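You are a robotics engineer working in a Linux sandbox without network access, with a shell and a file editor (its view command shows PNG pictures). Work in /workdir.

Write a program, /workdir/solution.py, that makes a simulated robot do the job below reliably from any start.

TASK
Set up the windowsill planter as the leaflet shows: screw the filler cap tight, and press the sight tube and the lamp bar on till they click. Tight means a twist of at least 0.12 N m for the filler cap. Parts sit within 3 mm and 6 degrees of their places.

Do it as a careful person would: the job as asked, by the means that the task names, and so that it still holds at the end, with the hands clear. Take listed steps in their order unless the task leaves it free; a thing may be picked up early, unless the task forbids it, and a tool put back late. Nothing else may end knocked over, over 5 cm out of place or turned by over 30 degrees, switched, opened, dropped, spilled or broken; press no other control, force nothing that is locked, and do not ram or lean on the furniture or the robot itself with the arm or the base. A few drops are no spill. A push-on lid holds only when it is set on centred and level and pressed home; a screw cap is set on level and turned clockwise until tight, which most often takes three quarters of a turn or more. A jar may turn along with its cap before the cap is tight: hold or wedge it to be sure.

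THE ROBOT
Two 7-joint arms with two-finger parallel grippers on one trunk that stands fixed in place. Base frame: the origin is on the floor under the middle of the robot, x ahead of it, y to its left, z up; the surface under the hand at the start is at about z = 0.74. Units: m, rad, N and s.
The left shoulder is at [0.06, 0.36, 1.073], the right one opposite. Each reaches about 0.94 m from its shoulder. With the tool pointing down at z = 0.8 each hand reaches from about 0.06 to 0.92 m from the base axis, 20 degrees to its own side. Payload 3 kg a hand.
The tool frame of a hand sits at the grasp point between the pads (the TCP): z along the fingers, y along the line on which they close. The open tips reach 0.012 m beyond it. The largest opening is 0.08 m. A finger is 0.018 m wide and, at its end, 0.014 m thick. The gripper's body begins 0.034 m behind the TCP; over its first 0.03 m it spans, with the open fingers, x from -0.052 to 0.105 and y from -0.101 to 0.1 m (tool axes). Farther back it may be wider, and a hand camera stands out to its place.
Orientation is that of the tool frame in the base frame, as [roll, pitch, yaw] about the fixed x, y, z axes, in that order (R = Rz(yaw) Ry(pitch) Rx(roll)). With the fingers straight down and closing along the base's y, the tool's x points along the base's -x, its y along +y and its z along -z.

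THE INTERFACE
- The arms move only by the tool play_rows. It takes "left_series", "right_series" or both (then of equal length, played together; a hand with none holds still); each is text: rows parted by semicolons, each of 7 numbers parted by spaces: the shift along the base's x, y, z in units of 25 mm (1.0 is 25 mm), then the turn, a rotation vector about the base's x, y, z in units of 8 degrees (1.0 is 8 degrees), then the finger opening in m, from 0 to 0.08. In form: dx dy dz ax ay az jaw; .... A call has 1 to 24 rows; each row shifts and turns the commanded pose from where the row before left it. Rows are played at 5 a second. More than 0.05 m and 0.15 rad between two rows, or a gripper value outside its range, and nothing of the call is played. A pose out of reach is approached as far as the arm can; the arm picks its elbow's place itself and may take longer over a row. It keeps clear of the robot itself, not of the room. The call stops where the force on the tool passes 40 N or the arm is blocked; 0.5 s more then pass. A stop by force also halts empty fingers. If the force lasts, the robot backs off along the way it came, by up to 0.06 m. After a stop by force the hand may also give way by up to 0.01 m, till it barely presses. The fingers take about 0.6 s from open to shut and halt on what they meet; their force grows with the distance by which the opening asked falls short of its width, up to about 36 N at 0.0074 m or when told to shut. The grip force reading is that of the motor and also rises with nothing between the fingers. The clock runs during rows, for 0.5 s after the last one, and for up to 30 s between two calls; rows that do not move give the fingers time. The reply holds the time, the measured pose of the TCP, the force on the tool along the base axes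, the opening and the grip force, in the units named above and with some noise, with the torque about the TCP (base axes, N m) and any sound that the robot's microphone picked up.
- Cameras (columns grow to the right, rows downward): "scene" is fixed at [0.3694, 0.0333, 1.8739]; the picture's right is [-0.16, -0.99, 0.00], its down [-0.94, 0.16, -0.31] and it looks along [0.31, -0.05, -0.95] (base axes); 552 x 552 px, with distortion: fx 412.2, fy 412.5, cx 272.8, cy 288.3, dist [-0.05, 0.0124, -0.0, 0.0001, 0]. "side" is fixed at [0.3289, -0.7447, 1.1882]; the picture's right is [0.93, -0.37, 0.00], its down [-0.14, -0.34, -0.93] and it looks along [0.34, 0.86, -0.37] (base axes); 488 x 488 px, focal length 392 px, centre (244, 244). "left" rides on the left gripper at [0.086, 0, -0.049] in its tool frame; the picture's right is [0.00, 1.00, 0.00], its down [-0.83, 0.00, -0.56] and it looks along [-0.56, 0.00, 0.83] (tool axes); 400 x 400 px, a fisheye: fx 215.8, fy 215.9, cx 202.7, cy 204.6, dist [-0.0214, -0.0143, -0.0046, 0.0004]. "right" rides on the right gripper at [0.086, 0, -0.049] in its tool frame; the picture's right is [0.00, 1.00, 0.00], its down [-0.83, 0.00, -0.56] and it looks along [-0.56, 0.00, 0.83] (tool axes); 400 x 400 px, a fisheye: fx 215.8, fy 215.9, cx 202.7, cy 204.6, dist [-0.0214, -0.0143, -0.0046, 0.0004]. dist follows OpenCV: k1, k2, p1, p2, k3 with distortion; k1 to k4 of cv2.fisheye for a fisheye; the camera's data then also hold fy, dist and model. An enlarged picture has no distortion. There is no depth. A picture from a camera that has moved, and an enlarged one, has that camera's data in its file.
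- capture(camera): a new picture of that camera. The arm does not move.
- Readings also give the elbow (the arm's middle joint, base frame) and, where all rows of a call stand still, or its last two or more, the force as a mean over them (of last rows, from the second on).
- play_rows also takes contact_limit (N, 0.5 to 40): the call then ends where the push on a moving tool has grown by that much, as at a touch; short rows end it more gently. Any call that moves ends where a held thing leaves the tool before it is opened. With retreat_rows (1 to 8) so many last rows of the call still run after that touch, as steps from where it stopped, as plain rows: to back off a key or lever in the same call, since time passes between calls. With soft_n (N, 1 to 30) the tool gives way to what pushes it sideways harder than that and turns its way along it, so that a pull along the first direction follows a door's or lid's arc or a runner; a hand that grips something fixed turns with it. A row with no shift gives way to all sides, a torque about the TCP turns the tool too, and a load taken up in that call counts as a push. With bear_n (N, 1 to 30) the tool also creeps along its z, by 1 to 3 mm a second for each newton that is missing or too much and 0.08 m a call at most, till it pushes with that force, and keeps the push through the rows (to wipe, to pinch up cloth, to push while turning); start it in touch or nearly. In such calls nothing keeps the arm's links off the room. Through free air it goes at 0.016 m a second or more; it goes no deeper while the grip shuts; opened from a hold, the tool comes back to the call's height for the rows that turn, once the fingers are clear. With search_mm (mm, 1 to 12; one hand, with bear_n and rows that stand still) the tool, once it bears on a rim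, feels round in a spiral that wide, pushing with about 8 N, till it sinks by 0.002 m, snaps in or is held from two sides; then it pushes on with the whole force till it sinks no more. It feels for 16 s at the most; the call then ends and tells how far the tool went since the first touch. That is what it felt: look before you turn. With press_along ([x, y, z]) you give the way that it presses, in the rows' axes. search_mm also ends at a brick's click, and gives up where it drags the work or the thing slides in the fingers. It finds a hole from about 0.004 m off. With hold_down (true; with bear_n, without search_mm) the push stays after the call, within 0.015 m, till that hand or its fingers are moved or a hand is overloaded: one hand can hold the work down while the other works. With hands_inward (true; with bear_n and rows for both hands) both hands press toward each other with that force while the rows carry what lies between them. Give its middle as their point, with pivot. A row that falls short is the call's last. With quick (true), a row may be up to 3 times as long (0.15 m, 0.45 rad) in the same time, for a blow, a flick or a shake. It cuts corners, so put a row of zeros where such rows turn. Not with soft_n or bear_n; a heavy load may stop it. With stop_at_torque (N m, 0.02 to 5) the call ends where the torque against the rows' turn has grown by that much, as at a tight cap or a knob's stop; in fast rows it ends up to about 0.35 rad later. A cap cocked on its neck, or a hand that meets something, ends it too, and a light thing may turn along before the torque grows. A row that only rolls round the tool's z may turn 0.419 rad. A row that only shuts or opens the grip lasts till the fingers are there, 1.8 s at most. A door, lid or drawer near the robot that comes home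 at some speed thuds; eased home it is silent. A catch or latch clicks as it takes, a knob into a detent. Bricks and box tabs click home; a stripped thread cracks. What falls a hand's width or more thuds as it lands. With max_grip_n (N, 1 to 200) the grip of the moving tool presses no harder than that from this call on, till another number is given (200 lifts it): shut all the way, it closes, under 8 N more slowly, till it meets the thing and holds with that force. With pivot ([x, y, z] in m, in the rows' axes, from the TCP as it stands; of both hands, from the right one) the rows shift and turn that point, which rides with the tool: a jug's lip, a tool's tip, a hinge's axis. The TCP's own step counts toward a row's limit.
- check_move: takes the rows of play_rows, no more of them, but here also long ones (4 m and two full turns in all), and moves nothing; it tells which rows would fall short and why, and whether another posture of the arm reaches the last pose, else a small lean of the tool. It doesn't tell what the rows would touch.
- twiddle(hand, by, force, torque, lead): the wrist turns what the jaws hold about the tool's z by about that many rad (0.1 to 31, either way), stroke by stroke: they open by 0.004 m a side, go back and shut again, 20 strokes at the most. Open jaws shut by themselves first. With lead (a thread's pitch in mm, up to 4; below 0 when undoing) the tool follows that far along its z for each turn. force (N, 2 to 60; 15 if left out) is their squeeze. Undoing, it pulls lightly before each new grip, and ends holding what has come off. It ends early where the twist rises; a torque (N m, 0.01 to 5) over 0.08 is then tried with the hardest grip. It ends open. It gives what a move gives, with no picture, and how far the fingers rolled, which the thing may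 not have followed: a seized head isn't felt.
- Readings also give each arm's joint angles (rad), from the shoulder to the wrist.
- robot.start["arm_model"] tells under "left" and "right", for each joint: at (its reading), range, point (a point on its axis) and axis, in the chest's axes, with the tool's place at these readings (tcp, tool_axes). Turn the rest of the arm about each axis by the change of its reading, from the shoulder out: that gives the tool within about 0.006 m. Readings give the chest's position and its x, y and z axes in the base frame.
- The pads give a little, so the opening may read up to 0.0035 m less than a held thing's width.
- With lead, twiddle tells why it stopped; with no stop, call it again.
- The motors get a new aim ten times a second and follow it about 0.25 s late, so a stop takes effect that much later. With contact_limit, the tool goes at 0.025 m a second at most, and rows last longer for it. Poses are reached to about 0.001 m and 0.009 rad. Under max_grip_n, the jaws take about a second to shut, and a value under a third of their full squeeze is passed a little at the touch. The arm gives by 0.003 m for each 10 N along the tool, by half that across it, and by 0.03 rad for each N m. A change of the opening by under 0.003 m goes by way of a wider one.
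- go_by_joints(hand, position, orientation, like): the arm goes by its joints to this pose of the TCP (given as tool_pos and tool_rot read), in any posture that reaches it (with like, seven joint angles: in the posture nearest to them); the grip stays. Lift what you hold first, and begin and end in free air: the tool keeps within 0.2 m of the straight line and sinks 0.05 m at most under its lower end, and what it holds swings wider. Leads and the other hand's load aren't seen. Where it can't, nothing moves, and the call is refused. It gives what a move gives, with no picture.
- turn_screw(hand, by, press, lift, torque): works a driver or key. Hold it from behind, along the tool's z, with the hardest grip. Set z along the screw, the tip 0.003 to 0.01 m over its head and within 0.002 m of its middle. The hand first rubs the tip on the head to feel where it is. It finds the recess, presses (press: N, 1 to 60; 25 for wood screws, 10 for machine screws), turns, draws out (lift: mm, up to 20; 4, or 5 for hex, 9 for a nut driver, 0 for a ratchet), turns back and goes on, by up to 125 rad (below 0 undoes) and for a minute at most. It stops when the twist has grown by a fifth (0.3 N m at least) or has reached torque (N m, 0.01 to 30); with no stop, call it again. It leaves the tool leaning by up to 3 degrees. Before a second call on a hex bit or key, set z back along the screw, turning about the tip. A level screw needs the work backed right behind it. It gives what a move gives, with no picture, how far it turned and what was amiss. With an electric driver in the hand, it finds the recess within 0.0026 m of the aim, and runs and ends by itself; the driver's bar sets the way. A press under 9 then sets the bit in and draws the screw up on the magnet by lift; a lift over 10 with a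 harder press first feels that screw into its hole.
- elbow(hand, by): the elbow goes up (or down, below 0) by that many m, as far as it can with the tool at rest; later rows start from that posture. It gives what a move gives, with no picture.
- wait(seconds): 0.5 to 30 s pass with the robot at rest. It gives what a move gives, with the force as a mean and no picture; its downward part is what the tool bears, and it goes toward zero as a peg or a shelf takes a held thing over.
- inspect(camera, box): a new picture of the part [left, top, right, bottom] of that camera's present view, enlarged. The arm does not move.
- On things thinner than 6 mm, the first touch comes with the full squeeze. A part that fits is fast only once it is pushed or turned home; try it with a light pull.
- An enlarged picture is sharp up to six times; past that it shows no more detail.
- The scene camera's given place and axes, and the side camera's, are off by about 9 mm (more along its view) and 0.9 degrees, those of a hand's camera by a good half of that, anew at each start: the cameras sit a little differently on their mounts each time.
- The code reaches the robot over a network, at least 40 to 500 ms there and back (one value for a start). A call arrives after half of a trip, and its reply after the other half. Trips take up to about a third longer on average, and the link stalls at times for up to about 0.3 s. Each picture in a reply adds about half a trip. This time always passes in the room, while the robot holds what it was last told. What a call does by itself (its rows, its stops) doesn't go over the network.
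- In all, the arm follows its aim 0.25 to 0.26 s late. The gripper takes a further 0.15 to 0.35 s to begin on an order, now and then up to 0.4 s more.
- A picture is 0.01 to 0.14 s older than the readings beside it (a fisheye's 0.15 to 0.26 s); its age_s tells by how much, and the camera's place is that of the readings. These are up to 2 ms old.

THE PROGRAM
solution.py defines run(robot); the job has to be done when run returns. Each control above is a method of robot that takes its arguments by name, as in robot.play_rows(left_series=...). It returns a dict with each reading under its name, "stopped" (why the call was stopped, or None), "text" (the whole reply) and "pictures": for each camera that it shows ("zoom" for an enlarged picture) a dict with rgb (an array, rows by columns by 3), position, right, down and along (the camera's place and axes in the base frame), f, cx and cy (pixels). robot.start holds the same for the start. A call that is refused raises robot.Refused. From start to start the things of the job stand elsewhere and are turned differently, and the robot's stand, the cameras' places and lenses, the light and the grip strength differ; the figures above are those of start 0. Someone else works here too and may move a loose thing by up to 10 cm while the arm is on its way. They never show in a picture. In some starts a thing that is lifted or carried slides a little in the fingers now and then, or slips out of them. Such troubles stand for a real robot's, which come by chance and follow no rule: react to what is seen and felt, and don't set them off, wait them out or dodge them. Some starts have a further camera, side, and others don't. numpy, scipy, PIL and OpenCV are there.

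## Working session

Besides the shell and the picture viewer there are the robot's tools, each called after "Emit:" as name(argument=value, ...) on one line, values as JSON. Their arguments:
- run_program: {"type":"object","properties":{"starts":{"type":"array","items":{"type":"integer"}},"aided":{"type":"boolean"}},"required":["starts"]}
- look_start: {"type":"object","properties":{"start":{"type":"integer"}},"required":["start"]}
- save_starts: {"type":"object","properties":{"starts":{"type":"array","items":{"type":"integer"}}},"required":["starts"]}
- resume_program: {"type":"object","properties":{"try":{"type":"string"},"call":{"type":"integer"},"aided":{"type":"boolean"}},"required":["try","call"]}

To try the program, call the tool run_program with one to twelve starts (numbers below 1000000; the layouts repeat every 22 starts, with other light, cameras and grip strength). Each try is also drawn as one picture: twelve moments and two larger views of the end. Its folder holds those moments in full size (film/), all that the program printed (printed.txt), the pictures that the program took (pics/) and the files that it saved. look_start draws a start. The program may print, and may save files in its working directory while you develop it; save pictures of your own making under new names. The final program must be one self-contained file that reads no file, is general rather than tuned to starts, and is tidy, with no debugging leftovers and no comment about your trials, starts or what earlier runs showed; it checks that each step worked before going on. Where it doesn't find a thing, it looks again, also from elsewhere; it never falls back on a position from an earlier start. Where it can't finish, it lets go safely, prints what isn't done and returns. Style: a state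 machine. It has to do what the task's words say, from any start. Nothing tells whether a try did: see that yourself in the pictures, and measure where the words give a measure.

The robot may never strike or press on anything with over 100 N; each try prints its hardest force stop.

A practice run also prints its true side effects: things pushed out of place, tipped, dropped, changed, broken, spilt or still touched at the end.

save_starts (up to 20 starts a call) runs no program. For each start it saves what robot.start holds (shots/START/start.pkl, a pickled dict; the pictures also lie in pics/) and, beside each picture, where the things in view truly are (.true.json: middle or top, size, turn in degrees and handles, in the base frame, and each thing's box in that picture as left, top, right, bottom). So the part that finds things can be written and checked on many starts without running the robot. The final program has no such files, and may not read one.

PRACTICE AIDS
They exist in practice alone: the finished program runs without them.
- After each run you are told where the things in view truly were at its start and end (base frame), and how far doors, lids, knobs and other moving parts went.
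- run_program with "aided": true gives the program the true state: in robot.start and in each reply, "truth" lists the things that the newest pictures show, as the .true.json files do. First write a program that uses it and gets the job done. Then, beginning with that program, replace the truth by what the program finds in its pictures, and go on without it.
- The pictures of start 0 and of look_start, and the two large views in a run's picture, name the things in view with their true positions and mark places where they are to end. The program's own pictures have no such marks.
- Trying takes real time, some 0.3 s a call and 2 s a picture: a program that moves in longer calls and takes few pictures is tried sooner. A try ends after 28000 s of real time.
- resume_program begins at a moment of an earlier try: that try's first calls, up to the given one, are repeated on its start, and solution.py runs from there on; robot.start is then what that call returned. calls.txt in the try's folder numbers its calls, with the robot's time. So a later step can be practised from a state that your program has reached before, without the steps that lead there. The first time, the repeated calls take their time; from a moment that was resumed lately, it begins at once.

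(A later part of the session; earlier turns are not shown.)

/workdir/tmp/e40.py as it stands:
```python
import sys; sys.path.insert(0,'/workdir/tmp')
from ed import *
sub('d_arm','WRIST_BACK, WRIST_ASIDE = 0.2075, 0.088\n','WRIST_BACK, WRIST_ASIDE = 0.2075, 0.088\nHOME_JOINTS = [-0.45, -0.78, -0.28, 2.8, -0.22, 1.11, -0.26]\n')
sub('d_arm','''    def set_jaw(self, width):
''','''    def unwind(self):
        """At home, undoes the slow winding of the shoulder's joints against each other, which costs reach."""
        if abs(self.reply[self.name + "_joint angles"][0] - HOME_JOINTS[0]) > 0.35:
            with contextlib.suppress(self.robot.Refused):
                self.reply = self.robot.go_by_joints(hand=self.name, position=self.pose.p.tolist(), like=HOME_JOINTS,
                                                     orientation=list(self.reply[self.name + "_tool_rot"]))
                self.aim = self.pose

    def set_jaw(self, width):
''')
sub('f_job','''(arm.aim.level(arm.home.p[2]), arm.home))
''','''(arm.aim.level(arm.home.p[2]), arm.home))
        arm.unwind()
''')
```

```bash
cd /workdir; sed -i "s/sub('d_arm'/sub('d_arm.py'/; s/sub('f_job'/sub('f_job.py'/" tmp/e40.py; python3 tmp/e40.py; ./build.sh; python3 tmp/lint.py | tail -4; diff solution.py tmp/solution_036.py; python3 -c "import solution"; cp solution.py tmp/solution_039.py; rm -rf tmp/dev_039; cp -r dev tmp/dev_039
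```

```text
2033 solution.py
unused globals ['run']
unused attrs []
unknown attrs set()
long lines []
750d749
< HOME_JOINTS = [-0.45, -0.78, -0.28, 2.8, -0.22, 1.11, -0.26]
934,941d932
<     def unwind(self):
<         """At home, undoes the slow winding of the shoulder's joints against each other, which costs reach."""
<         if abs(self.reply[self.name + "_joint angles"][0] - HOME_JOINTS[0]) > 0.35:
<             with contextlib.suppress(self.robot.Refused):
<                 self.reply = self.robot.go_by_joints(hand=self.name, position=self.pose.p.tolist(), like=HOME_JOINTS,
<                                                      orientation=list(self.reply[self.name + "_tool_rot"]))
<                 self.aim = self.pose
< 
1596d1586
<         arm.unwind()
```

Emit:
run_program(starts=[136,147,148,149,150,151,152,153,154,155,156,157])

```text
start 136: the program ran to its end; ended at 828 s after 445 calls; force stops 0; side effects: none; picture: runs/039_start136/film.png
truly, at the start (base frame, m): planter tank middle [0.513, 0.139, 0.77], turned -48.0 degrees; level float middle [0.765, 0.421, 0.784], turned 112.0 degrees; planter deck middle [0.667, 0.513, 0.756], turned 0.0 degrees; net pot middle [0.557, 0.388, 0.765], turned -126.0 degrees; seedling middle [0.817, -0.178, 0.778], turned -143.0 degrees; seedling dome middle [0.437, -0.164, 0.772], turned -136.0 degrees; net pot middle [0.67, 0.41, 0.765], turned -90.0 degrees; seedling middle [0.535, -0.136, 0.778], turned 4.0 degrees; seedling dome middle [0.766, 0.128, 0.772], turned -83.0 degrees; net pot middle [0.761, 0.243, 0.761], turned 24.0 degrees; seedling middle [0.741, 0.06, 0.774], turned -70.0 degrees; seedling dome middle [0.643, -0.127, 0.776], turned -124.0 degrees; lamp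 post middle [0.787, -0.22, 0.845], turned -90.0 degrees; sight tube middle [0.627, 0.357, 0.769], turned -90.0 degrees; filler cap middle [0.803, 0.359, 0.752], turned -20.0 degrees; lamp bar middle [0.662, -0.246, 0.753], turned 0.0 degrees
truly, at the end (base frame, m): planter tank middle [0.516, 0.141, 0.77], turned -48.0 degrees; level float middle [0.418, 0.219, 0.785], turned 64.0 degrees; planter deck middle [0.507, 0.133, 0.807], turned -48.0 degrees; net pot middle [0.549, 0.076, 0.794], turned -154.0 degrees; seedling middle [0.548, 0.076, 0.81], turned 109.0 degrees; seedling dome middle [0.455, 0.179, 0.837], turned -111.0 degrees; net pot middle [0.455, 0.178, 0.794], turned -138.0 degrees; seedling middle [0.454, 0.179, 0.81], turned 16.0 degrees; seedling dome middle [0.502, 0.128, 0.837], turned -91.0 degrees; net pot middle [0.502, 0.128, 0.794], turned 56.0 degrees; seedling middle [0.502, 0.128, 0.81], turned -58.0 degrees; seedling dome middle [0.548, 0.076, 0.837], turned -108.0 degrees; lamp post middle [0.558, 0.18, 0.847], turned -48.0 degrees; sight tube middle [0.418, 0.219, 0.83], turned -108.0 degrees; filler cap middle [0.585, 0.035, 0.813], turned -41.0 degrees; lamp bar middle [0.525, 0.149, 0.943], turned -48.0 degrees
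The planter is set up.

start 147: the program ran to its end; ended at 594 s after 169 calls; force stops 0; side effects: none; picture: runs/039_start147/film.png
truly, at the start (base frame, m): planter tank middle [0.649, 0.025, 0.77], turned -7.0 degrees; level float middle [0.518, 0.147, 0.78], turned 126.0 degrees; planter deck middle [0.667, 0.413, 0.756], turned 0.0 degrees; net pot middle [0.632, 0.272, 0.765], turned 136.0 degrees; seedling middle [0.375, -0.286, 0.774], turned -99.0 degrees; seedling dome middle [0.463, -0.155, 0.772], turned 126.0 degrees; net pot middle [0.764, 0.156, 0.761], turned -86.0 degrees; seedling middle [0.891, -0.341, 0.774], turned -143.0 degrees; seedling dome middle [0.884, -0.235, 0.772], turned 167.0 degrees; net pot middle [0.712, 0.287, 0.765], turned -40.0 degrees; seedling middle [0.686, -0.25, 0.778], turned -66.0 degrees; seedling dome middle [0.707, -0.187, 0.776], turned 170.0 degrees; lamp post middle [0.787, -0.32, 0.845], turned -90.0 degrees; sight tube middle [0.434, 0.232, 0.765], turned -36.0 degrees; filler cap middle [0.69, 0.155, 0.748], turned -21.0 degrees; lamp bar middle [0.662, -0.346, 0.753], turned 0.0 degrees
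truly, at the end (base frame, m): planter tank middle [0.649, 0.025, 0.77], turned -7.0 degrees; level float middle [0.577, 0.109, 0.751], turned 45.0 degrees; planter deck middle [0.667, 0.413, 0.756], turned 0.0 degrees; net pot middle [0.632, 0.272, 0.765], turned 136.0 degrees; seedling middle [0.375, -0.286, 0.774], turned -99.0 degrees; seedling dome middle [0.463, -0.155, 0.772], turned 126.0 degrees; net pot middle [0.764, 0.156, 0.761], turned -86.0 degrees; seedling middle [0.891, -0.341, 0.774], turned -143.0 degrees; seedling dome middle [0.884, -0.235, 0.772], turned 167.0 degrees; net pot middle [0.712, 0.287, 0.765], turned -40.0 degrees; seedling middle [0.686, -0.25, 0.778], turned -66.0 degrees; seedling dome middle [0.707, -0.187, 0.776], turned 170.0 degrees; lamp post middle [0.787, -0.32, 0.845], turned -90.0 degrees; sight tube middle [0.434, 0.232, 0.765], turned -36.0 degrees; filler cap middle [0.69, 0.155, 0.748], turned -21.0 degrees; lamp bar middle [0.662, -0.346, 0.753], turned 0.0 degrees
Setback: stopped in row 3 (right hand): the held thing left the tool; the commanded pose is now the measured one
Setback: no hand can get at the float
Setback: no hand can get at the float
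Setback: no hand can get at the float
Setback: no hand can get at the float
Setback: no hand can get at the float
Setback: no hand can get at the float
Setback: no hand can get at the float
Not done: seat the float, seat the deck, seat the cap, seat the tube, seat the pot, seat the pot, seat the pot, seat the seedling, seat the seedling, seat the seedling, seat the dome, seat the dome, seat the dome, seat the post, seat the bar, tighten the cap

start 148: the program ran to its end; ended at 846 s after 480 calls; force stops 0; side effects: none; picture: runs/039_start148/film.png
truly, at the start (base frame, m): planter tank middle [0.657, 0.035, 0.77], turned -90.0 degrees; level float middle [0.583, 0.516, 0.78], turned 106.0 degrees; planter deck middle [0.656, 0.393, 0.756], turned -1.0 degrees; net pot middle [0.564, 0.296, 0.765], turned 79.0 degrees; seedling middle [0.413, -0.239, 0.774], turned 139.0 degrees; seedling dome middle [0.792, -0.22, 0.776], turned 93.0 degrees; net pot middle [0.656, 0.289, 0.765], turned -91.0 degrees; seedling middle [0.378, -0.151, 0.774], turned 159.0 degrees; seedling dome middle [0.475, -0.016, 0.772], turned -148.0 degrees; net pot middle [0.924, 0.298, 0.761], turned -180.0 degrees; seedling middle [0.788, -0.051, 0.774], turned -100.0 degrees; seedling dome middle [0.644, -0.221, 0.776], turned -10.0 degrees; lamp post middle [0.787, -0.32, 0.845], turned -90.0 degrees; sight tube middle [0.785, 0.049, 0.765], turned -83.0 degrees; filler cap middle [0.487, 0.092, 0.748], turned -88.0 degrees; lamp bar middle [0.662, -0.346, 0.753], turned 0.0 degrees
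truly, at the end (base frame, m): planter tank middle [0.659, 0.033, 0.77], turned -89.0 degrees; level float middle [0.638, 0.157, 0.785], turned 6.0 degrees; planter deck middle [0.646, 0.034, 0.807], turned -90.0 degrees; net pot middle [0.638, 0.104, 0.794], turned -1.0 degrees; seedling middle [0.639, -0.037, 0.81], turned 170.0 degrees; seedling dome middle [0.638, 0.104, 0.837], turned 103.0 degrees; net pot middle [0.638, 0.034, 0.794], turned -101.0 degrees; seedling middle [0.639, 0.103, 0.81], turned -161.0 degrees; seedling dome middle [0.638, 0.033, 0.837], turned -148.0 degrees; net pot middle [0.64, -0.036, 0.794], turned -7.0 degrees; seedling middle [0.639, 0.033, 0.81], turned 141.0 degrees; seedling dome middle [0.639, -0.036, 0.837], turned 1.0 degrees; lamp post middle [0.717, 0.034, 0.847], turned -89.0 degrees; sight tube middle [0.637, 0.158, 0.83], turned -71.0 degrees; filler cap middle [0.639, -0.09, 0.813], turned -153.0 degrees; lamp bar middle [0.671, 0.034, 0.943], turned -90.0 degrees
The planter is set up.

start 149: the program ran to its end; ended at 1019 s after 508 calls; force stops 0; side effects: none; picture: runs/039_start149/film.png
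truly, at the start (base frame, m): planter tank middle [0.714, 0.049, 0.77], turned -87.0 degrees; level float middle [0.863, 0.289, 0.784], turned 98.0 degrees; planter deck middle [0.717, 0.413, 0.756], turned 0.0 degrees; net pot middle [0.491, 0.103, 0.761], turned -29.0 degrees; seedling middle [0.566, -0.36, 0.778], turned 114.0 degrees; seedling dome middle [0.598, -0.234, 0.776], turned 45.0 degrees; net pot middle [0.572, 0.143, 0.761], turned -32.0 degrees; seedling middle [0.498, -0.283, 0.774], turned -3.0 degrees; seedling dome middle [0.512, -0.049, 0.772], turned -122.0 degrees; net pot middle [0.805, 0.31, 0.765], turned -90.0 degrees; seedling middle [0.847, 0.144, 0.774], turned -180.0 degrees; seedling dome middle [0.928, -0.272, 0.772], turned -48.0 degrees; lamp post middle [0.837, -0.32, 0.845], turned -90.0 degrees; sight tube middle [0.688, 0.316, 0.769], turned -7.0 degrees; filler cap middle [0.835, 0.074, 0.748], turned 2.0 degrees; lamp bar middle [0.712, -0.346, 0.753], turned 0.0 degrees
truly, at the end (base frame, m): planter tank middle [0.716, 0.048, 0.77], turned -86.0 degrees; level float middle [0.688, 0.171, 0.785], turned -168.0 degrees; planter deck middle [0.704, 0.048, 0.807], turned -86.0 degrees; net pot middle [0.692, 0.117, 0.794], turned -85.0 degrees; seedling middle [0.692, 0.117, 0.81], turned -172.0 degrees; seedling dome middle [0.692, 0.117, 0.837], turned -161.0 degrees; net pot middle [0.697, 0.047, 0.794], turned -29.0 degrees; seedling middle [0.697, 0.047, 0.81], turned 30.0 degrees; seedling dome middle [0.696, 0.047, 0.837], turned -119.0 degrees; net pot middle [0.701, -0.023, 0.794], turned -146.0 degrees; seedling middle [0.701, -0.023, 0.81], turned -37.0 degrees; seedling dome middle [0.701, -0.023, 0.837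], turned -34.0 degrees; lamp post middle [0.773, 0.052, 0.847], turned -176.0 degrees; sight tube middle [0.688, 0.171, 0.83], turned -13.0 degrees; filler cap middle [0.704, -0.076, 0.813], turned 81.0 degrees; lamp bar middle [0.728, 0.049, 0.943], turned -86.0 degrees
Setback: there is less room round the cap than there seemed to be
The planter is set up.

start 150: the program ran to its end; ended at 824 s after 450 calls; force stops 0; side effects: none; picture: runs/039_start150/film.png
truly, at the start (base frame, m): planter tank middle [0.657, 0.085, 0.77], turned -90.0 degrees; level float middle [0.878, 0.347, 0.78], turned 162.0 degrees; planter deck middle [0.642, 0.467, 0.756], turned -1.0 degrees; net pot middle [0.523, 0.134, 0.761], turned 173.0 degrees; seedling middle [0.46, -0.08, 0.774], turned -3.0 degrees; seedling dome middle [0.467, 0.042, 0.772], turned -162.0 degrees; net pot middle [0.454, 0.192, 0.761], turned -89.0 degrees; seedling middle [0.78, 0.05, 0.774], turned -31.0 degrees; seedling dome middle [0.411, -0.217, 0.772], turned -166.0 degrees; net pot middle [0.785, 0.216, 0.761], turned -40.0 degrees; seedling middle [0.517, -0.313, 0.778], turned -127.0 degrees; seedling dome middle [0.886, -0.193, 0.772], turned 147.0 degrees; lamp post middle [0.787, -0.27, 0.845], turned -90.0 degrees; sight tube middle [0.513, 0.372, 0.769], turned 56.0 degrees; filler cap middle [0.541, 0.312, 0.752], turned -36.0 degrees; lamp bar middle [0.662, -0.296, 0.753], turned 0.0 degrees
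truly, at the end (base frame, m): planter tank middle [0.659, 0.085, 0.77], turned -90.0 degrees; level float middle [0.638, 0.209, 0.785], turned 102.0 degrees; planter deck middle [0.647, 0.084, 0.807], turned -90.0 degrees; net pot middle [0.639, 0.153, 0.794], turned 93.0 degrees; seedling middle [0.64, 0.084, 0.81], turned 28.0 degrees; seedling dome middle [0.639, 0.153, 0.837], turned -162.0 degrees; net pot middle [0.64, 0.014, 0.794], turned -139.0 degrees; seedling middle [0.641, 0.014, 0.81], turned -61.0 degrees; seedling dome middle [0.64, 0.014, 0.837], turned -156.0 degrees; net pot middle [0.64, 0.083, 0.794], turned -50.0 degrees; seedling middle [0.64, 0.153, 0.81], turned -67.0 degrees; seedling dome middle [0.64, 0.083, 0.837], turned 178.0 degrees; lamp post middle [0.717, 0.085, 0.847], turned 0.0 degrees; sight tube middle [0.639, 0.208, 0.83], turned 47.0 degrees; filler cap middle [0.64, -0.04, 0.813], turned -140.0 degrees; lamp bar middle [0.672, 0.085, 0.943], turned -90.0 degrees
The planter is set up.

start 151: the program ran to its end; ended at 914 s after 472 calls; force stops 0; side effects: none; picture: runs/039_start151/film.png
truly, at the start (base frame, m): planter tank middle [0.657, 0.185, 0.77], turned -90.0 degrees; level float middle [0.527, 0.229, 0.78], turned 17.0 degrees; planter deck middle [0.667, 0.563, 0.756], turned 0.0 degrees; net pot middle [0.373, 0.395, 0.761], turned 137.0 degrees; seedling middle [0.392, -0.076, 0.774], turned 97.0 degrees; seedling dome middle [0.487, 0.121, 0.772], turned 130.0 degrees; net pot middle [0.778, 0.287, 0.761], turned -83.0 degrees; seedling middle [0.415, 0.0, 0.774], turned 151.0 degrees; seedling dome middle [0.639, -0.061, 0.776], turned -164.0 degrees; net pot middle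 [0.782, 0.454, 0.765], turned -145.0 degrees; seedling middle [0.544, 0.038, 0.774], turned 145.0 degrees; seedling dome middle [0.887, -0.113, 0.772], turned -73.0 degrees; lamp post middle [0.787, -0.17, 0.845], turned -90.0 degrees; sight tube middle [0.585, 0.425, 0.769], turned -154.0 degrees; filler cap middle [0.468, 0.297, 0.748], turned 146.0 degrees; lamp bar middle [0.662, -0.196, 0.753], turned 0.0 degrees
truly, at the end (base frame, m): planter tank middle [0.661, 0.183, 0.77], turned -89.0 degrees; level float middle [0.639, 0.307, 0.785], turned -52.0 degrees; planter deck middle [0.648, 0.182, 0.807], turned -89.0 degrees; net pot middle [0.641, 0.181, 0.794], turned 118.0 degrees; seedling middle [0.64, 0.111, 0.81], turned 98.0 degrees; seedling dome middle [0.64, 0.181, 0.837], turned 141.0 degrees; net pot middle [0.639, 0.252, 0.794], turned -163.0 degrees; seedling middle [0.64, 0.181, 0.81], turned 172.0 degrees; seedling dome middle [0.64, 0.252, 0.837], turned -143.0 degrees; net pot middle [0.641, 0.111, 0.794], turned 135.0 degrees; seedling middle [0.639, 0.253, 0.81], turned 96.0 degrees; seedling dome middle [0.641, 0.11, 0.837], turned -57.0 degrees; lamp post middle [0.718, 0.182, 0.847], turned 91.0 degrees; sight tube middle [0.639, 0.306, 0.83], turned -143.0 degrees; filler cap middle [0.641, 0.058, 0.813], turned 135.0 degrees; lamp bar middle [0.673, 0.18, 0.943], turned -90.0 degrees
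The planter is set up.

start 152: the program ran to its end; ended at 978 s after 485 calls; force stops 0; side effects: none; picture: runs/039_start152/film.png
truly, at the start (base frame, m): planter tank middle [0.707, 0.135, 0.77], turned -90.0 degrees; level float middle [0.535, 0.19, 0.78], turned -129.0 degrees; planter deck middle [0.711, 0.517, 0.756], turned 0.0 degrees; net pot middle [0.508, 0.303, 0.761], turned -136.0 degrees; seedling middle [0.467, -0.04, 0.774], turned -22.0 degrees; seedling dome middle [0.585, 0.033, 0.772], turned -154.0 degrees; net pot middle [0.591, 0.275, 0.761], turned 173.0 degrees; seedling middle [0.838, 0.087, 0.774], turned -111.0 degrees; seedling dome middle [0.929, -0.26, 0.772], turned 134.0 degrees; net pot middle [0.839, 0.213, 0.761], turned -151.0 degrees; seedling middle [0.828, -0.159, 0.778], turned 3.0 degrees; seedling dome middle [0.746, -0.128, 0.776], turned -121.0 degrees; lamp post middle [0.837, -0.22, 0.845], turned -90.0 degrees; sight tube middle [0.828, 0.282, 0.765], turned 100.0 degrees; filler cap middle [0.829, 0.385, 0.752], turned 163.0 degrees; lamp bar middle [0.712, -0.246, 0.753], turned 0.0 degrees
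truly, at the end (base frame, m): planter tank middle [0.71, 0.133, 0.77], turned -89.0 degrees; level float middle [0.689, 0.258, 0.785], turned 162.0 degrees; planter deck middle [0.699, 0.134, 0.807], turned -89.0 degrees; net pot middle [0.693, 0.063, 0.794], turned 164.0 degrees; seedling middle [0.689, 0.133, 0.81], turned -1.0 degrees; seedling dome middle [0.69, 0.132, 0.837], turned -143.0 degrees; net pot middle [0.69, 0.204, 0.794], turned 94.0 degrees; seedling middle [0.693, 0.064, 0.81], turned 30.0 degrees; seedling dome middle [0.693, 0.063, 0.837], turned -136.0 degrees; net pot middle [0.69, 0.133, 0.794], turned -20.0 degrees; seedling middle [0.69, 0.203, 0.81], turned 103.0 degrees; seedling dome middle [0.689, 0.203, 0.837], turned -120.0 degrees; lamp post middle [0.768, 0.134, 0.847], turned 91.0 degrees; sight tube middle [0.689, 0.258, 0.83], turned 52.0 degrees; filler cap middle [0.692, 0.01, 0.813], turned -179.0 degrees; lamp bar middle [0.723, 0.133, 0.943], turned -89.0 degrees
The planter is set up.

start 153: the program ran to its end; ended at 830 s after 466 calls; force stops 0; side effects: none; picture: runs/039_start153/film.png
truly, at the start (base frame, m): planter tank middle [0.641, -0.025, 0.77], turned -3.0 degrees; level float middle [0.508, 0.096, 0.78], turned 179.0 degrees; planter deck middle [0.652, 0.463, 0.756], turned -3.0 degrees; net pot middle [0.641, 0.107, 0.761], turned 92.0 degrees; seedling middle [0.52, -0.308, 0.778], turned 96.0 degrees; seedling dome middle [0.546, -0.199, 0.776], turned 136.0 degrees; net pot middle [0.669, 0.336, 0.765], turned 35.0 degrees; seedling middle [0.451, -0.032, 0.774], turned 105.0 degrees; seedling dome middle [0.403, -0.188, 0.772], turned 169.0 degrees; net pot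 middle [0.461, 0.214, 0.761], turned 160.0 degrees; seedling middle [0.66, -0.141, 0.774], turned -176.0 degrees; seedling dome middle [0.885, -0.285, 0.772], turned -148.0 degrees; lamp post middle [0.787, -0.32, 0.845], turned -90.0 degrees; sight tube middle [0.721, 0.102, 0.765], turned -171.0 degrees; filler cap middle [0.586, 0.208, 0.748], turned 170.0 degrees; lamp bar middle [0.662, -0.346, 0.753], turned 0.0 degrees
truly, at the end (base frame, m): planter tank middle [0.641, -0.025, 0.77], turned -3.0 degrees; level float middle [0.517, -0.038, 0.785], turned 136.0 degrees; planter deck middle [0.641, -0.037, 0.807], turned -3.0 degrees; net pot middle [0.64, -0.045, 0.794], turned 58.0 degrees; seedling middle [0.569, -0.041, 0.81], turned 102.0 degrees; seedling dome middle [0.64, -0.044, 0.837], turned 143.0 degrees; net pot middle [0.709, -0.048, 0.794], turned 1.0 degrees; seedling middle [0.641, -0.045, 0.81], turned 52.0 degrees; seedling dome middle [0.57, -0.041, 0.837], turned 176.0 degrees; net pot middle [0.57, -0.041, 0.794], turned 176.0 degrees; seedling middle [0.709, -0.049, 0.81], turned 151.0 degrees; seedling dome middle [0.71, -0.048, 0.837], turned 88.0 degrees; lamp post middle [0.644, 0.033, 0.847], turned -93.0 degrees; sight tube middle [0.517, -0.038, 0.83], turned -154.0 degrees; filler cap middle [0.764, -0.052, 0.813], turned 145.0 degrees; lamp bar middle [0.642, -0.012, 0.943], turned -2.0 degrees
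The planter is set up.

start 154: the program ran to its end; ended at 1652 s after 891 calls; force stops 1, the hardest at 41 N; side effects: none; picture: runs/039_start154/film.png
truly, at the start (base frame, m): planter tank middle [0.725, 0.138, 0.77], turned -94.0 degrees; level float middle [0.505, 0.265, 0.78], turned -18.0 degrees; planter deck middle [0.724, 0.552, 0.756], turned 0.0 degrees; net pot middle [0.499, 0.052, 0.761], turned 93.0 degrees; seedling middle [0.588, 0.044, 0.774], turned -146.0 degrees; seedling dome middle [0.617, -0.097, 0.776], turned -90.0 degrees; net pot middle [0.601, 0.273, 0.761], turned 10.0 degrees; seedling middle [0.838, 0.076, 0.774], turned 98.0 degrees; seedling dome middle [0.731, -0.112, 0.776], turned 16.0 degrees; net pot middle [0.852, 0.44, 0.765], turned -151.0 degrees; seedling middle [0.487, -0.198, 0.774], turned 33.0 degrees; seedling dome middle [0.944, -0.181, 0.772], turned -31.0 degrees; lamp post middle [0.837, -0.22, 0.845], turned -90.0 degrees; sight tube middle [0.717, 0.452, 0.769], turned 141.0 degrees; filler cap middle [0.85, 0.278, 0.748], turned 71.0 degrees; lamp bar middle [0.712, -0.246, 0.753], turned 0.0 degrees
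truly, at the end (base frame, m): planter tank middle [0.725, 0.137, 0.77], turned -94.0 degrees; level float middle [0.713, 0.263, 0.785], turned -102.0 degrees; planter deck middle [0.713, 0.138, 0.807], turned -94.0 degrees; net pot middle [0.7, 0.07, 0.794], turned 59.0 degrees; seedling middle [0.704, 0.139, 0.81], turned -146.0 degrees; seedling dome middle [0.711, 0.207, 0.837], turned -70.0 degrees; net pot middle [0.711, 0.208, 0.794], turned -74.0 degrees; seedling middle [0.699, 0.07, 0.81], turned -117.0 degrees; seedling dome middle [0.703, 0.138, 0.837], turned 12.0 degrees; net pot middle [0.704, 0.138, 0.794], turned -41.0 degrees; seedling middle [0.709, 0.208, 0.81], turned 7.0 degrees; seedling dome middle [0.7, 0.069, 0.837], turned 62.0 degrees; lamp post middle [0.657, -0.46, 0.842], turned 91.0 degrees; sight tube middle [0.714, 0.263, 0.83], turned 128.0 degrees; filler cap middle [0.696, 0.015, 0.813], turned 154.0 degrees; lamp bar middle [0.712, -0.246, 0.753], turned 0.0 degrees
Setback: stopped in row 3 (right hand): the force on the tool passed its limit at 41 N (the readings are from after the stop); the commanded pose is now the measured one
Setback: no post is to be seen
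Setback: no post is to be seen
Setback: no post is to be seen
Setback: no post is to be seen
Setback: no post is to be seen
Setback: no post is to be seen
Setback: no post is to be seen
Not done: seat the post, seat the bar

start 155: the program ran to its end; ended at 810 s after 458 calls; force stops 0; side effects: none; picture: runs/039_start155/film.png
truly, at the start (base frame, m): planter tank middle [0.664, 0.136, 0.77], turned -92.0 degrees; level float middle [0.482, 0.288, 0.78], turned 41.0 degrees; planter deck middle [0.667, 0.513, 0.756], turned 0.0 degrees; net pot middle [0.679, 0.349, 0.765], turned -6.0 degrees; seedling middle [0.515, -0.007, 0.774], turned 87.0 degrees; seedling dome middle [0.362, -0.034, 0.772], turned -158.0 degrees; net pot middle [0.77, 0.391, 0.765], turned 67.0 degrees; seedling middle [0.634, -0.138, 0.778], turned 125.0 degrees; seedling dome middle [0.793, -0.014, 0.772], turned 35.0 degrees; net pot middle [0.787, 0.192, 0.761], turned 119.0 degrees; seedling middle [0.812, -0.297, 0.778], turned -77.0 degrees; seedling dome middle [0.452, 0.002, 0.772], turned 91.0 degrees; lamp post middle [0.787, -0.22, 0.845], turned -90.0 degrees; sight tube middle [0.522, 0.081, 0.765], turned 10.0 degrees; filler cap middle [0.46, 0.166, 0.748], turned -110.0 degrees; lamp bar middle [0.662, -0.246, 0.753], turned 0.0 degrees
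truly, at the end (base frame, m): planter tank middle [0.666, 0.135, 0.77], turned -92.0 degrees; level float middle [0.651, 0.259, 0.785], turned -40.0 degrees; planter deck middle [0.655, 0.135, 0.807], turned -92.0 degrees; net pot middle [0.645, 0.065, 0.794], turned -18.0 degrees; seedling middle [0.65, 0.205, 0.81], turned 55.0 degrees; seedling dome middle [0.647, 0.134, 0.837], turned -169.0 degrees; net pot middle [0.649, 0.205, 0.794], turned -25.0 degrees; seedling middle [0.647, 0.133, 0.81], turned 143.0 degrees; seedling dome middle [0.645, 0.065, 0.837], turned 33.0 degrees; net pot middle [0.647, 0.133, 0.794], turned 107.0 degrees; seedling middle [0.645, 0.065, 0.81], turned -8.0 degrees; seedling dome middle [0.649, 0.204, 0.837], turned 119.0 degrees; lamp post middle [0.724, 0.133, 0.847], turned -92.0 degrees; sight tube middle [0.651, 0.259, 0.83], turned -22.0 degrees; filler cap middle [0.643, 0.011, 0.813], turned -106.0 degrees; lamp bar middle [0.679, 0.134, 0.943], turned -92.0 degrees
The planter is set up.

start 156: the program ran to its end; ended at 954 s after 552 calls; force stops 0; side effects: none; picture: runs/039_start156/film.png
truly, at the start (base frame, m): planter tank middle [0.657, 0.085, 0.77], turned -90.0 degrees; level float middle [0.511, 0.165, 0.78], turned -166.0 degrees; planter deck middle [0.667, 0.463, 0.756], turned 0.0 degrees; net pot middle [0.412, 0.264, 0.761], turned 159.0 degrees; seedling middle [0.424, -0.092, 0.774], turned -166.0 degrees; seedling dome middle [0.459, -0.254, 0.772], turned 83.0 degrees; net pot middle [0.627, 0.319, 0.765], turned 167.0 degrees; seedling middle [0.417, -0.188, 0.774], turned 175.0 degrees; seedling dome middle [0.662, -0.147, 0.776], turned -90.0 degrees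; net pot middle [0.781, 0.151, 0.761], turned 107.0 degrees; seedling middle [0.813, -0.162, 0.778], turned -92.0 degrees; seedling dome middle [0.788, 0.056, 0.772], turned -141.0 degrees; lamp post middle [0.787, -0.27, 0.845], turned -90.0 degrees; sight tube middle [0.51, 0.04, 0.765], turned 82.0 degrees; filler cap middle [0.556, 0.336, 0.752], turned -148.0 degrees; lamp bar middle [0.662, -0.296, 0.753], turned 0.0 degrees
truly, at the end (base frame, m): planter tank middle [0.659, 0.083, 0.77], turned -90.0 degrees; level float middle [0.639, 0.207, 0.785], turned 134.0 degrees; planter deck middle [0.647, 0.083, 0.807], turned -90.0 degrees; net pot middle [0.638, 0.154, 0.794], turned 80.0 degrees; seedling middle [0.638, 0.153, 0.81], turned -136.0 degrees; seedling dome middle [0.638, 0.154, 0.837], turned 123.0 degrees; net pot middle [0.64, 0.013, 0.794], turned 99.0 degrees; seedling middle [0.638, 0.083, 0.81], turned 175.0 degrees; seedling dome middle [0.64, 0.014, 0.837], turned -80.0 degrees; net pot middle [0.639, 0.083, 0.794], turned 107.0 degrees; seedling middle [0.64, 0.013, 0.81], turned -63.0 degrees; seedling dome middle [0.638, 0.084, 0.837], turned -30.0 degrees; lamp post middle [0.716, 0.083, 0.847], turned 90.0 degrees; sight tube middle [0.639, 0.207, 0.83], turned 84.0 degrees; filler cap middle [0.639, -0.041, 0.813], turned -161.0 degrees; lamp bar middle [0.671, 0.083, 0.943], turned -90.0 degrees
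Setback: the pot is not where it was
Setback: stopped in row 1 (left hand): the held thing left the tool; the commanded pose is now the measured one
The planter is set up.

start 157: the program ran to its end; ended at 852 s after 474 calls; force stops 0; side effects: none; picture: runs/039_start157/film.png
truly, at the start (base frame, m): planter tank middle [0.659, 0.047, 0.77], turned -89.0 degrees; level float middle [0.507, 0.184, 0.78], turned -93.0 degrees; planter deck middle [0.648, 0.44, 0.756], turned 3.0 degrees; net pot middle [0.591, 0.278, 0.765], turned -105.0 degrees; seedling middle [0.574, -0.176, 0.778], turned 169.0 degrees; seedling dome middle [0.791, 0.011, 0.772], turned 80.0 degrees; net pot middle [0.806, 0.088, 0.761], turned -91.0 degrees; seedling middle [0.34, -0.224, 0.774], turned 72.0 degrees; seedling dome middle [0.495, -0.03, 0.772], turned -108.0 degrees; net pot middle [0.732, 0.309, 0.765], turned 97.0 degrees; seedling middle [0.487, -0.142, 0.774], turned 52.0 degrees; seedling dome middle [0.784, -0.074, 0.772], turned 156.0 degrees; lamp post middle [0.787, -0.32, 0.845], turned -90.0 degrees; sight tube middle [0.463, 0.138, 0.765], turned 91.0 degrees; filler cap middle [0.787, 0.19, 0.748], turned -112.0 degrees; lamp bar middle [0.662, -0.346, 0.753], turned 0.0 degrees
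truly, at the end (base frame, m): planter tank middle [0.662, 0.048, 0.77], turned -89.0 degrees; level float middle [0.639, 0.172, 0.785], turned -52.0 degrees; planter deck middle [0.65, 0.048, 0.807], turned -89.0 degrees; net pot middle [0.643, -0.023, 0.794], turned -164.0 degrees; seedling middle [0.642, -0.023, 0.81], turned 180.0 degrees; seedling dome middle [0.639, 0.117, 0.837], turned 101.0 degrees; net pot middle [0.641, 0.048, 0.794], turned 40.0 degrees; seedling middle [0.639, 0.119, 0.81], turned 73.0 degrees; seedling dome middle [0.641, 0.049, 0.837], turned -96.0 degrees; net pot middle [0.639, 0.118, 0.794], turned 18.0 degrees; seedling middle [0.641, 0.048, 0.81], turned 83.0 degrees; seedling dome middle [0.643, -0.023, 0.837], turned 168.0 degrees; lamp post middle [0.719, 0.049, 0.847], turned 91.0 degrees; sight tube middle [0.639, 0.172, 0.83], turned 102.0 degrees; filler cap middle [0.645, -0.076, 0.813], turned -114.0 degrees; lamp bar middle [0.674, 0.048, 0.943], turned -89.0 degrees
The planter is set up.
```

```bash
cd /workdir; grep -n -i "passed its limit\|go_by_joints" runs/039_start154/calls.txt | cut -c1-220 | head -30; head -5 runs/039_start154/calls.txt | cut -c1-200; grep -c go_by_joints runs/039_start*/calls.txt; grep -n "TOUR" dev/*.py
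```

```text
476:476 958.7 s go_by_joints
1 3.1 s play_rows
2 6.9 s play_rows
3 7.1 s capture
4 7.5 s inspect
5 7.9 s inspect
runs/039_start136/calls.txt:1
runs/039_start147/calls.txt:1
runs/039_start148/calls.txt:2
runs/039_start149/calls.txt:0
runs/039_start150/calls.txt:0
runs/039_start151/calls.txt:1
runs/039_start152/calls.txt:2
runs/039_start153/calls.txt:0
runs/039_start154/calls.txt:1
runs/039_start155/calls.txt:1
runs/039_start156/calls.txt:0
runs/039_start157/calls.txt:0
dev/f_job.py:229:TOUR = [(0.5, 0.55), (0.8, 0.55), (0.8, 0.25), (0.5, 0.25), (0.5, -0.05), (0.8, -0.05), (0.8, -0.35), (0.5, -0.35)]
dev/f_job.py:395:        for x, y in TOUR:
```

View /workdir/runs/039_start154/film.png

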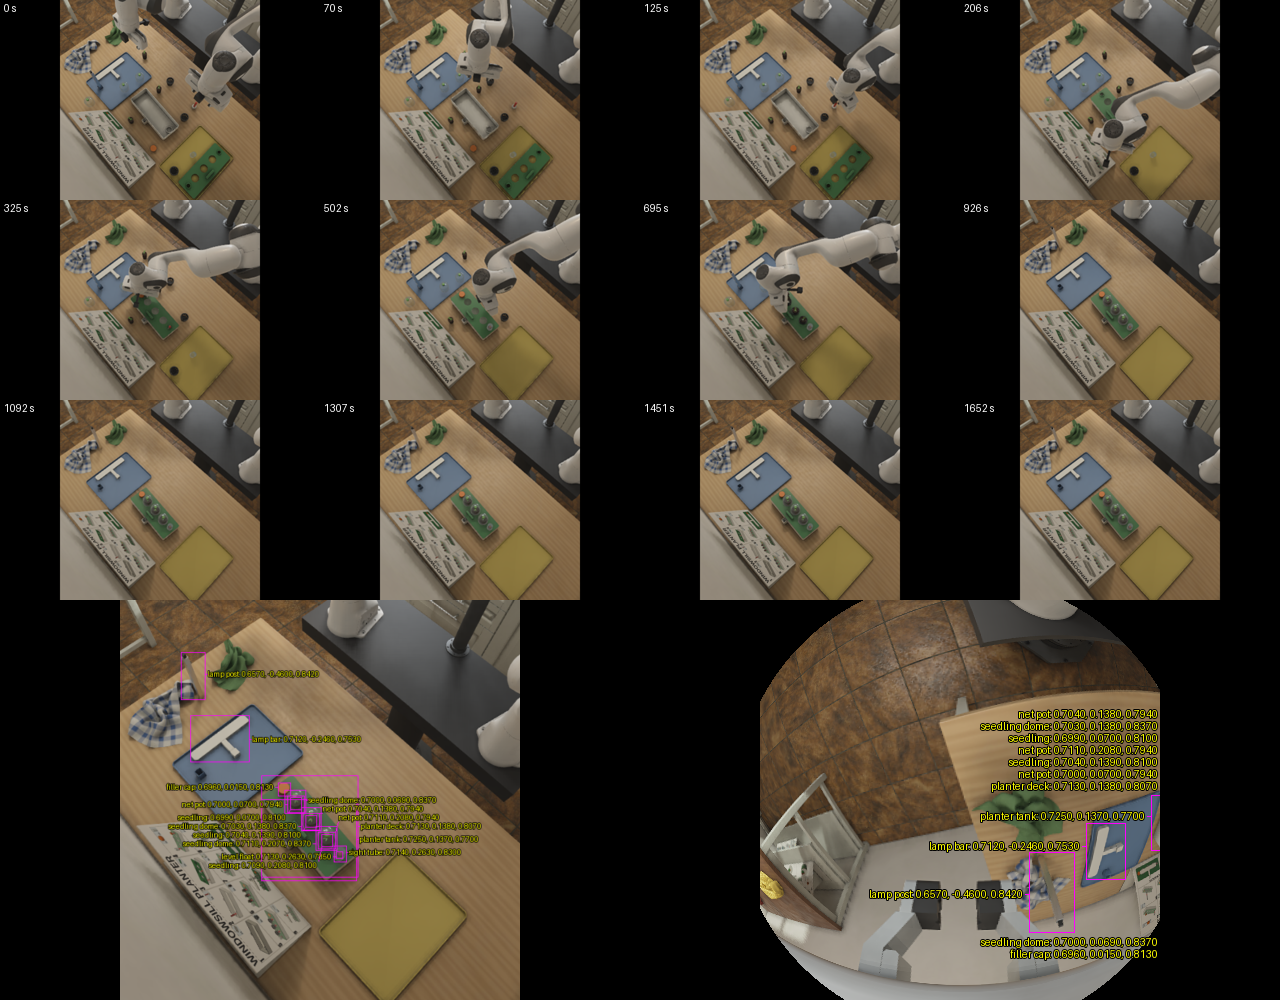

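View /workdir/runs/039_start147/film.png

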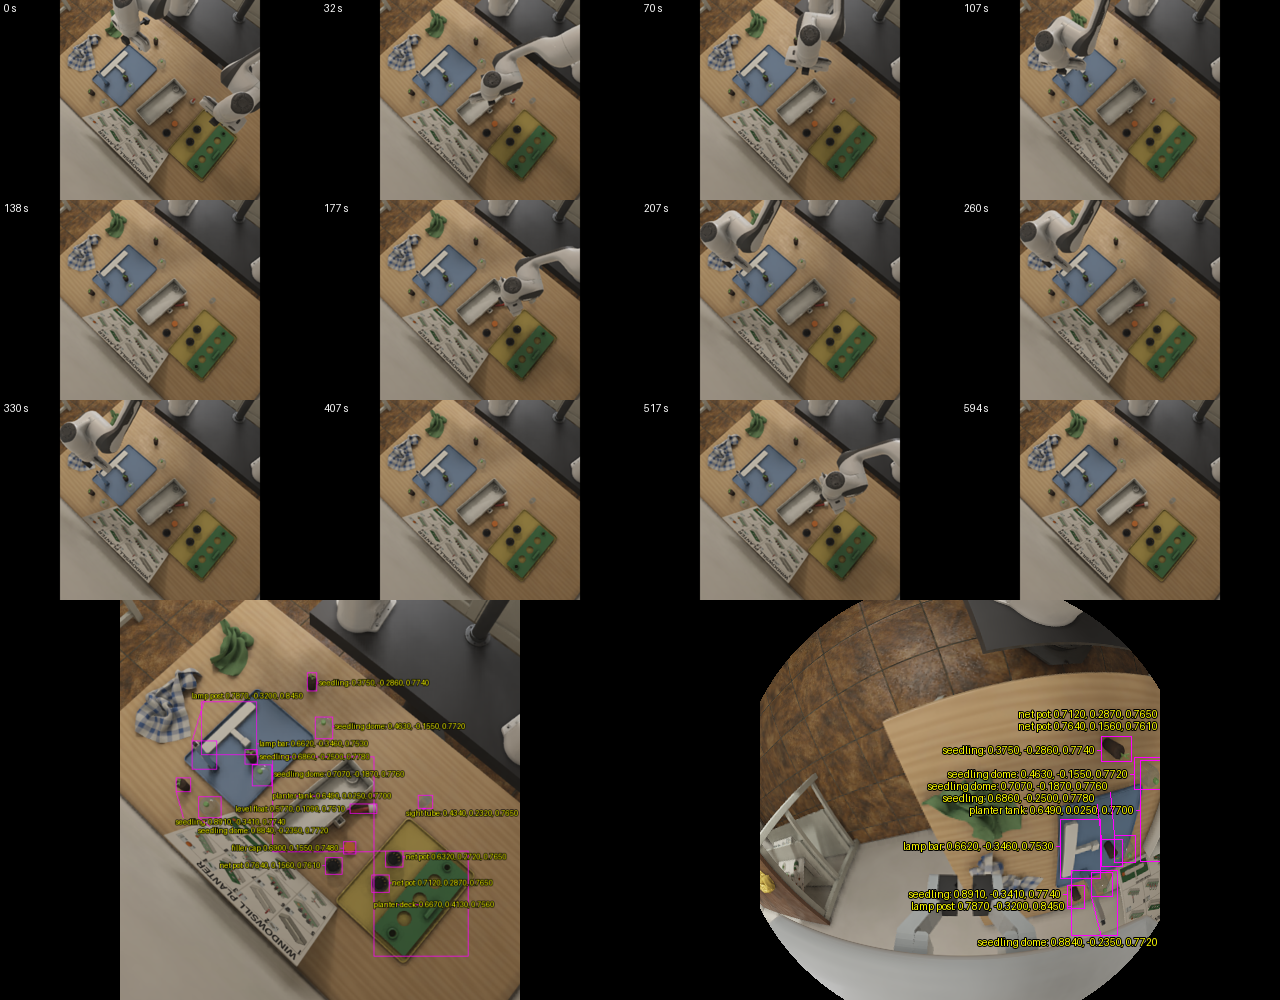

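```bash
cd /workdir; sed -n 395,480p runs/039_start154/calls.txt | awk '{printf "%s:%s:%s  ", $1,$2,$4}'; echo; ls runs/039_start154/pics | grep png | awk -F_ '{printf "%s ", $0}' | cut -c1-3500 | tail -c 2200; echo; sed -n '/def set_aside/,/def drag/p' dev/f_job.py | head -50; sed -n '/^def plan_step/,/^def plan_drag/p' dev/e_plan.py; grep -n "^def \|^class " dev/e_plan.py
```

```text
395:758.1:play_rows  396:759.8:play_rows  397:764.8:play_rows  398:765.1:capture  399:767.8:play_rows  400:768.1:inspect  401:770.3:play_rows  402:775.3:play_rows  403:776.5:play_rows  404:778.6:play_rows  405:778.9:inspect  406:789.0:play_rows  407:795.1:play_rows  408:797.5:play_rows  409:797.7:capture  410:800.5:play_rows  411:800.7:inspect  412:802.4:play_rows  413:805.0:play_rows  414:806.1:play_rows  415:807.3:play_rows  416:808.7:play_rows  417:810.4:play_rows  418:816.0:play_rows  419:818.2:play_rows  420:818.4:inspect  421:821.5:play_rows  422:822.7:play_rows  423:823.8:play_rows  424:829.7:play_rows  425:831.0:play_rows  426:833.2:play_rows  427:838.9:play_rows  428:839.1:capture  429:843.6:play_rows  430:843.8:inspect  431:845.3:play_rows  432:847.9:play_rows  433:849.0:play_rows  434:850.2:play_rows  435:852.0:play_rows  436:857.1:play_rows  437:857.4:capture  438:860.2:play_rows  439:860.5:capture  440:864.6:play_rows  441:869.3:play_rows  442:870.7:play_rows  443:872.9:play_rows  444:873.1:inspect  445:879.1:play_rows  446:879.3:capture  447:883.8:play_rows  448:884.0:capture  449:885.5:play_rows  450:888.1:play_rows  451:889.2:play_rows  452:890.6:play_rows  453:892.3:play_rows  454:897.9:play_rows  455:899.9:play_rows  456:900.1:capture  457:902.8:play_rows  458:903.1:capture  459:905.8:play_rows  460:911.5:play_rows  461:915.6:play_rows  462:918.1:play_rows  463:919.8:play_rows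  464:921.5:play_rows  465:926.1:play_rows  466:926.4:capture  467:926.8:inspect  468:927.2:inspect  469:927.5:inspect  470:928.0:inspect  471:928.4:inspect  472:928.7:inspect  473:950.2:play_rows  474:950.5:capture  475:957.2:play_rows  476:958.7:go_by_joints  477:961.5:play_rows  478:961.8:capture  479:962.1:inspect  480:962.5:inspect  
ng 503_right.png 505_right.png 514_scene.png 515_zoom.png 516_zoom.png 517_zoom.png 518_zoom.png 519_zoom.png 520_zoom.png 522_right.png 526_left.png 527_zoom.png 528_zoom.png 529_zoom.png 530_zoom.png 532_left.png 533_zoom.png 534_zoom.png 535_zoom.png 536_zoom.png 539_left.png 540_zoom.png 541_zoom.png 542_zoom.png 543_zoom.png 545_left.png 546_zoom.png 547_zoom.png 548_zoom.png 549_zoom.png 552_right.png 553_zoom.png 554_zoom.png 555_zoom.png 556_zoom.png 558_right.png 559_zoom.png 560_zoom.png 561_zoom.png 562_zoom.png 564_right.png 565_zoom.png 566_zoom.png 567_zoom.png 568_zoom.png 570_right.png 571_zoom.png 572_zoom.png 573_zoom.png 574_zoom.png 576_zoom.png 579_scene.png 580_zoom.png 581_zoom.png 582_zoom.png 583_zoom.png 584_zoom.png 585_zoom.png 587_right.png 590_left.png 591_zoom.png 592_zoom.png 593_zoom.png 594_zoom.png 596_left.png 597_zoom.png 598_zoom.png 599_zoom.png 600_zoom.png 602_left.png 603_zoom.png 604_zoom.png 605_zoom.png 606_zoom.png 608_left.png 609_zoom.png 610_zoom.png 611_zoom.png 612_zoom.png 616_right.png 617_zoom.png 618_zoom.png 619_zoom.png 620_zoom.png 622_right.png 623_zoom.png 624_zoom.png 625_zoom.png 626_zoom.png 628_right.png 629_zoom.png 630_zoom.png 631_zoom.png 632_zoom.png 634_right.png 635_zoom.png 636_zoom.png 637_zoom.png 638_zoom.png 640_zoom.png 642_scene.png 643_zoom.png 644_zoom.png 645_zoom.png 646_zoom.png 647_zoom.png 648_zoom.png 650_right.png 653_left.png 654_zoom.png 655_zoom.png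 656_zoom.png 657_zoom.png 659_left.png 660_zoom.png 661_zoom.png 662_zoom.png 663_zoom.png 665_left.png 666_zoom.png 667_zoom.png 668_zoom.png 669_zoom.png 671_left.png 672_zoom.png 673_zoom.png 674_zoom.png 675_zoom.png 679_right.png 680_zoom.png 681_zoom.png 682_zoom.png 683_zoom.png 685_right.png 686_zoom.png 687_zoom.png 688_zoom.png 689_zoom.png 691_right.png 692_zoom.png 693_zoom.png 694_zoom.png 695_zoom.png 697_right.png 698_zoom.png 699_zoom.png 700_zoom.png 701_zoom.png 703_zoom.png 705_scene.png 706_zoom.png 707_zoom.png 708_zoom.png 709_zoom.png 710_zoom.png 711_zoom.png 713_left.png 715_left.png 716_zoom.png 717_zoom.png 718_zoom.png 719_zoom.png 721_left.png 722_zoom.png 723_zoom.png 724_zoom.png 725_zoom.png 727_

    def set_aside(self):
        """Stands the held part on the table for later."""
        plan = self.plan
        self.travel(self.hovering_over(plan.goal))
        self.see_held(self.arm.look(self.carried.skin))
        if self.sink(plan.goal) > 2 * DEPTH_TOLERANCE:
            raise Trouble(f"something lies where the {plan.part.kind} was to wait")
        self.bench.loose.append(Thing(plan.part.kind, plan.goal))
        self.let_go()
        return self.choose

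    def drag(self):
def plan_step(arms, parts, goal, things, loose, overhead):
    """The next move toward getting one of some like parts to a goal: direct if that is easy, else by a detour."""
    def others(part):
        return [thing for thing in things if thing is not part]

    best = None
    for part in parts:
        plan = plan_move(arms, part, goal, others(part))
        if plan and (not best or plan.worth > best.worth):
            best = plan
        if best and best.worth > GOOD_PLAN:
            return best
    for part in parts:
        plans = [plan_relay(arms, part, goal, others(part), overhead)]
        if part.lying and part.kind in LYING and not (plans[0] and plans[0].worth > GOOD_PLAN):
            plans.append(plan_shift(arms, part, others(part), overhead))
        for plan in plans:
            if plan and (not best or plan.worth > best.worth + 0.3):
                best = plan
    if not best or best.worth < POOR_PLAN:
        for part in parts:
            plan = plan_clearing(arms, part, goal, others(part), loose, overhead, best.worth + 0.3 if best else -np.inf)
            if plan:
                return plan
    return best
6:class Handling:
42:def grasp_of(kind, spin, lean, lower):
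56:def grips_of(part, goal):
66:def spins_of(kind, frame):
75:def gap_between(points, solids, frame):
80:class Space:
177:class Plan:
196:def plan_move(arms, part, goal, others):
215:def free_spots(part, others, overhead, tilt=0.0):
232:def plan_relay(arms, part, goal, others, overhead):
246:def plan_shift(arms, part, others, overhead):
256:def plan_clearing(arms, part, goal, others, loose, overhead, least):
276:def plan_drag(arms, part, goal, things, planter):
289:def plan_step(arms, parts, goal, things, loose, overhead):
```

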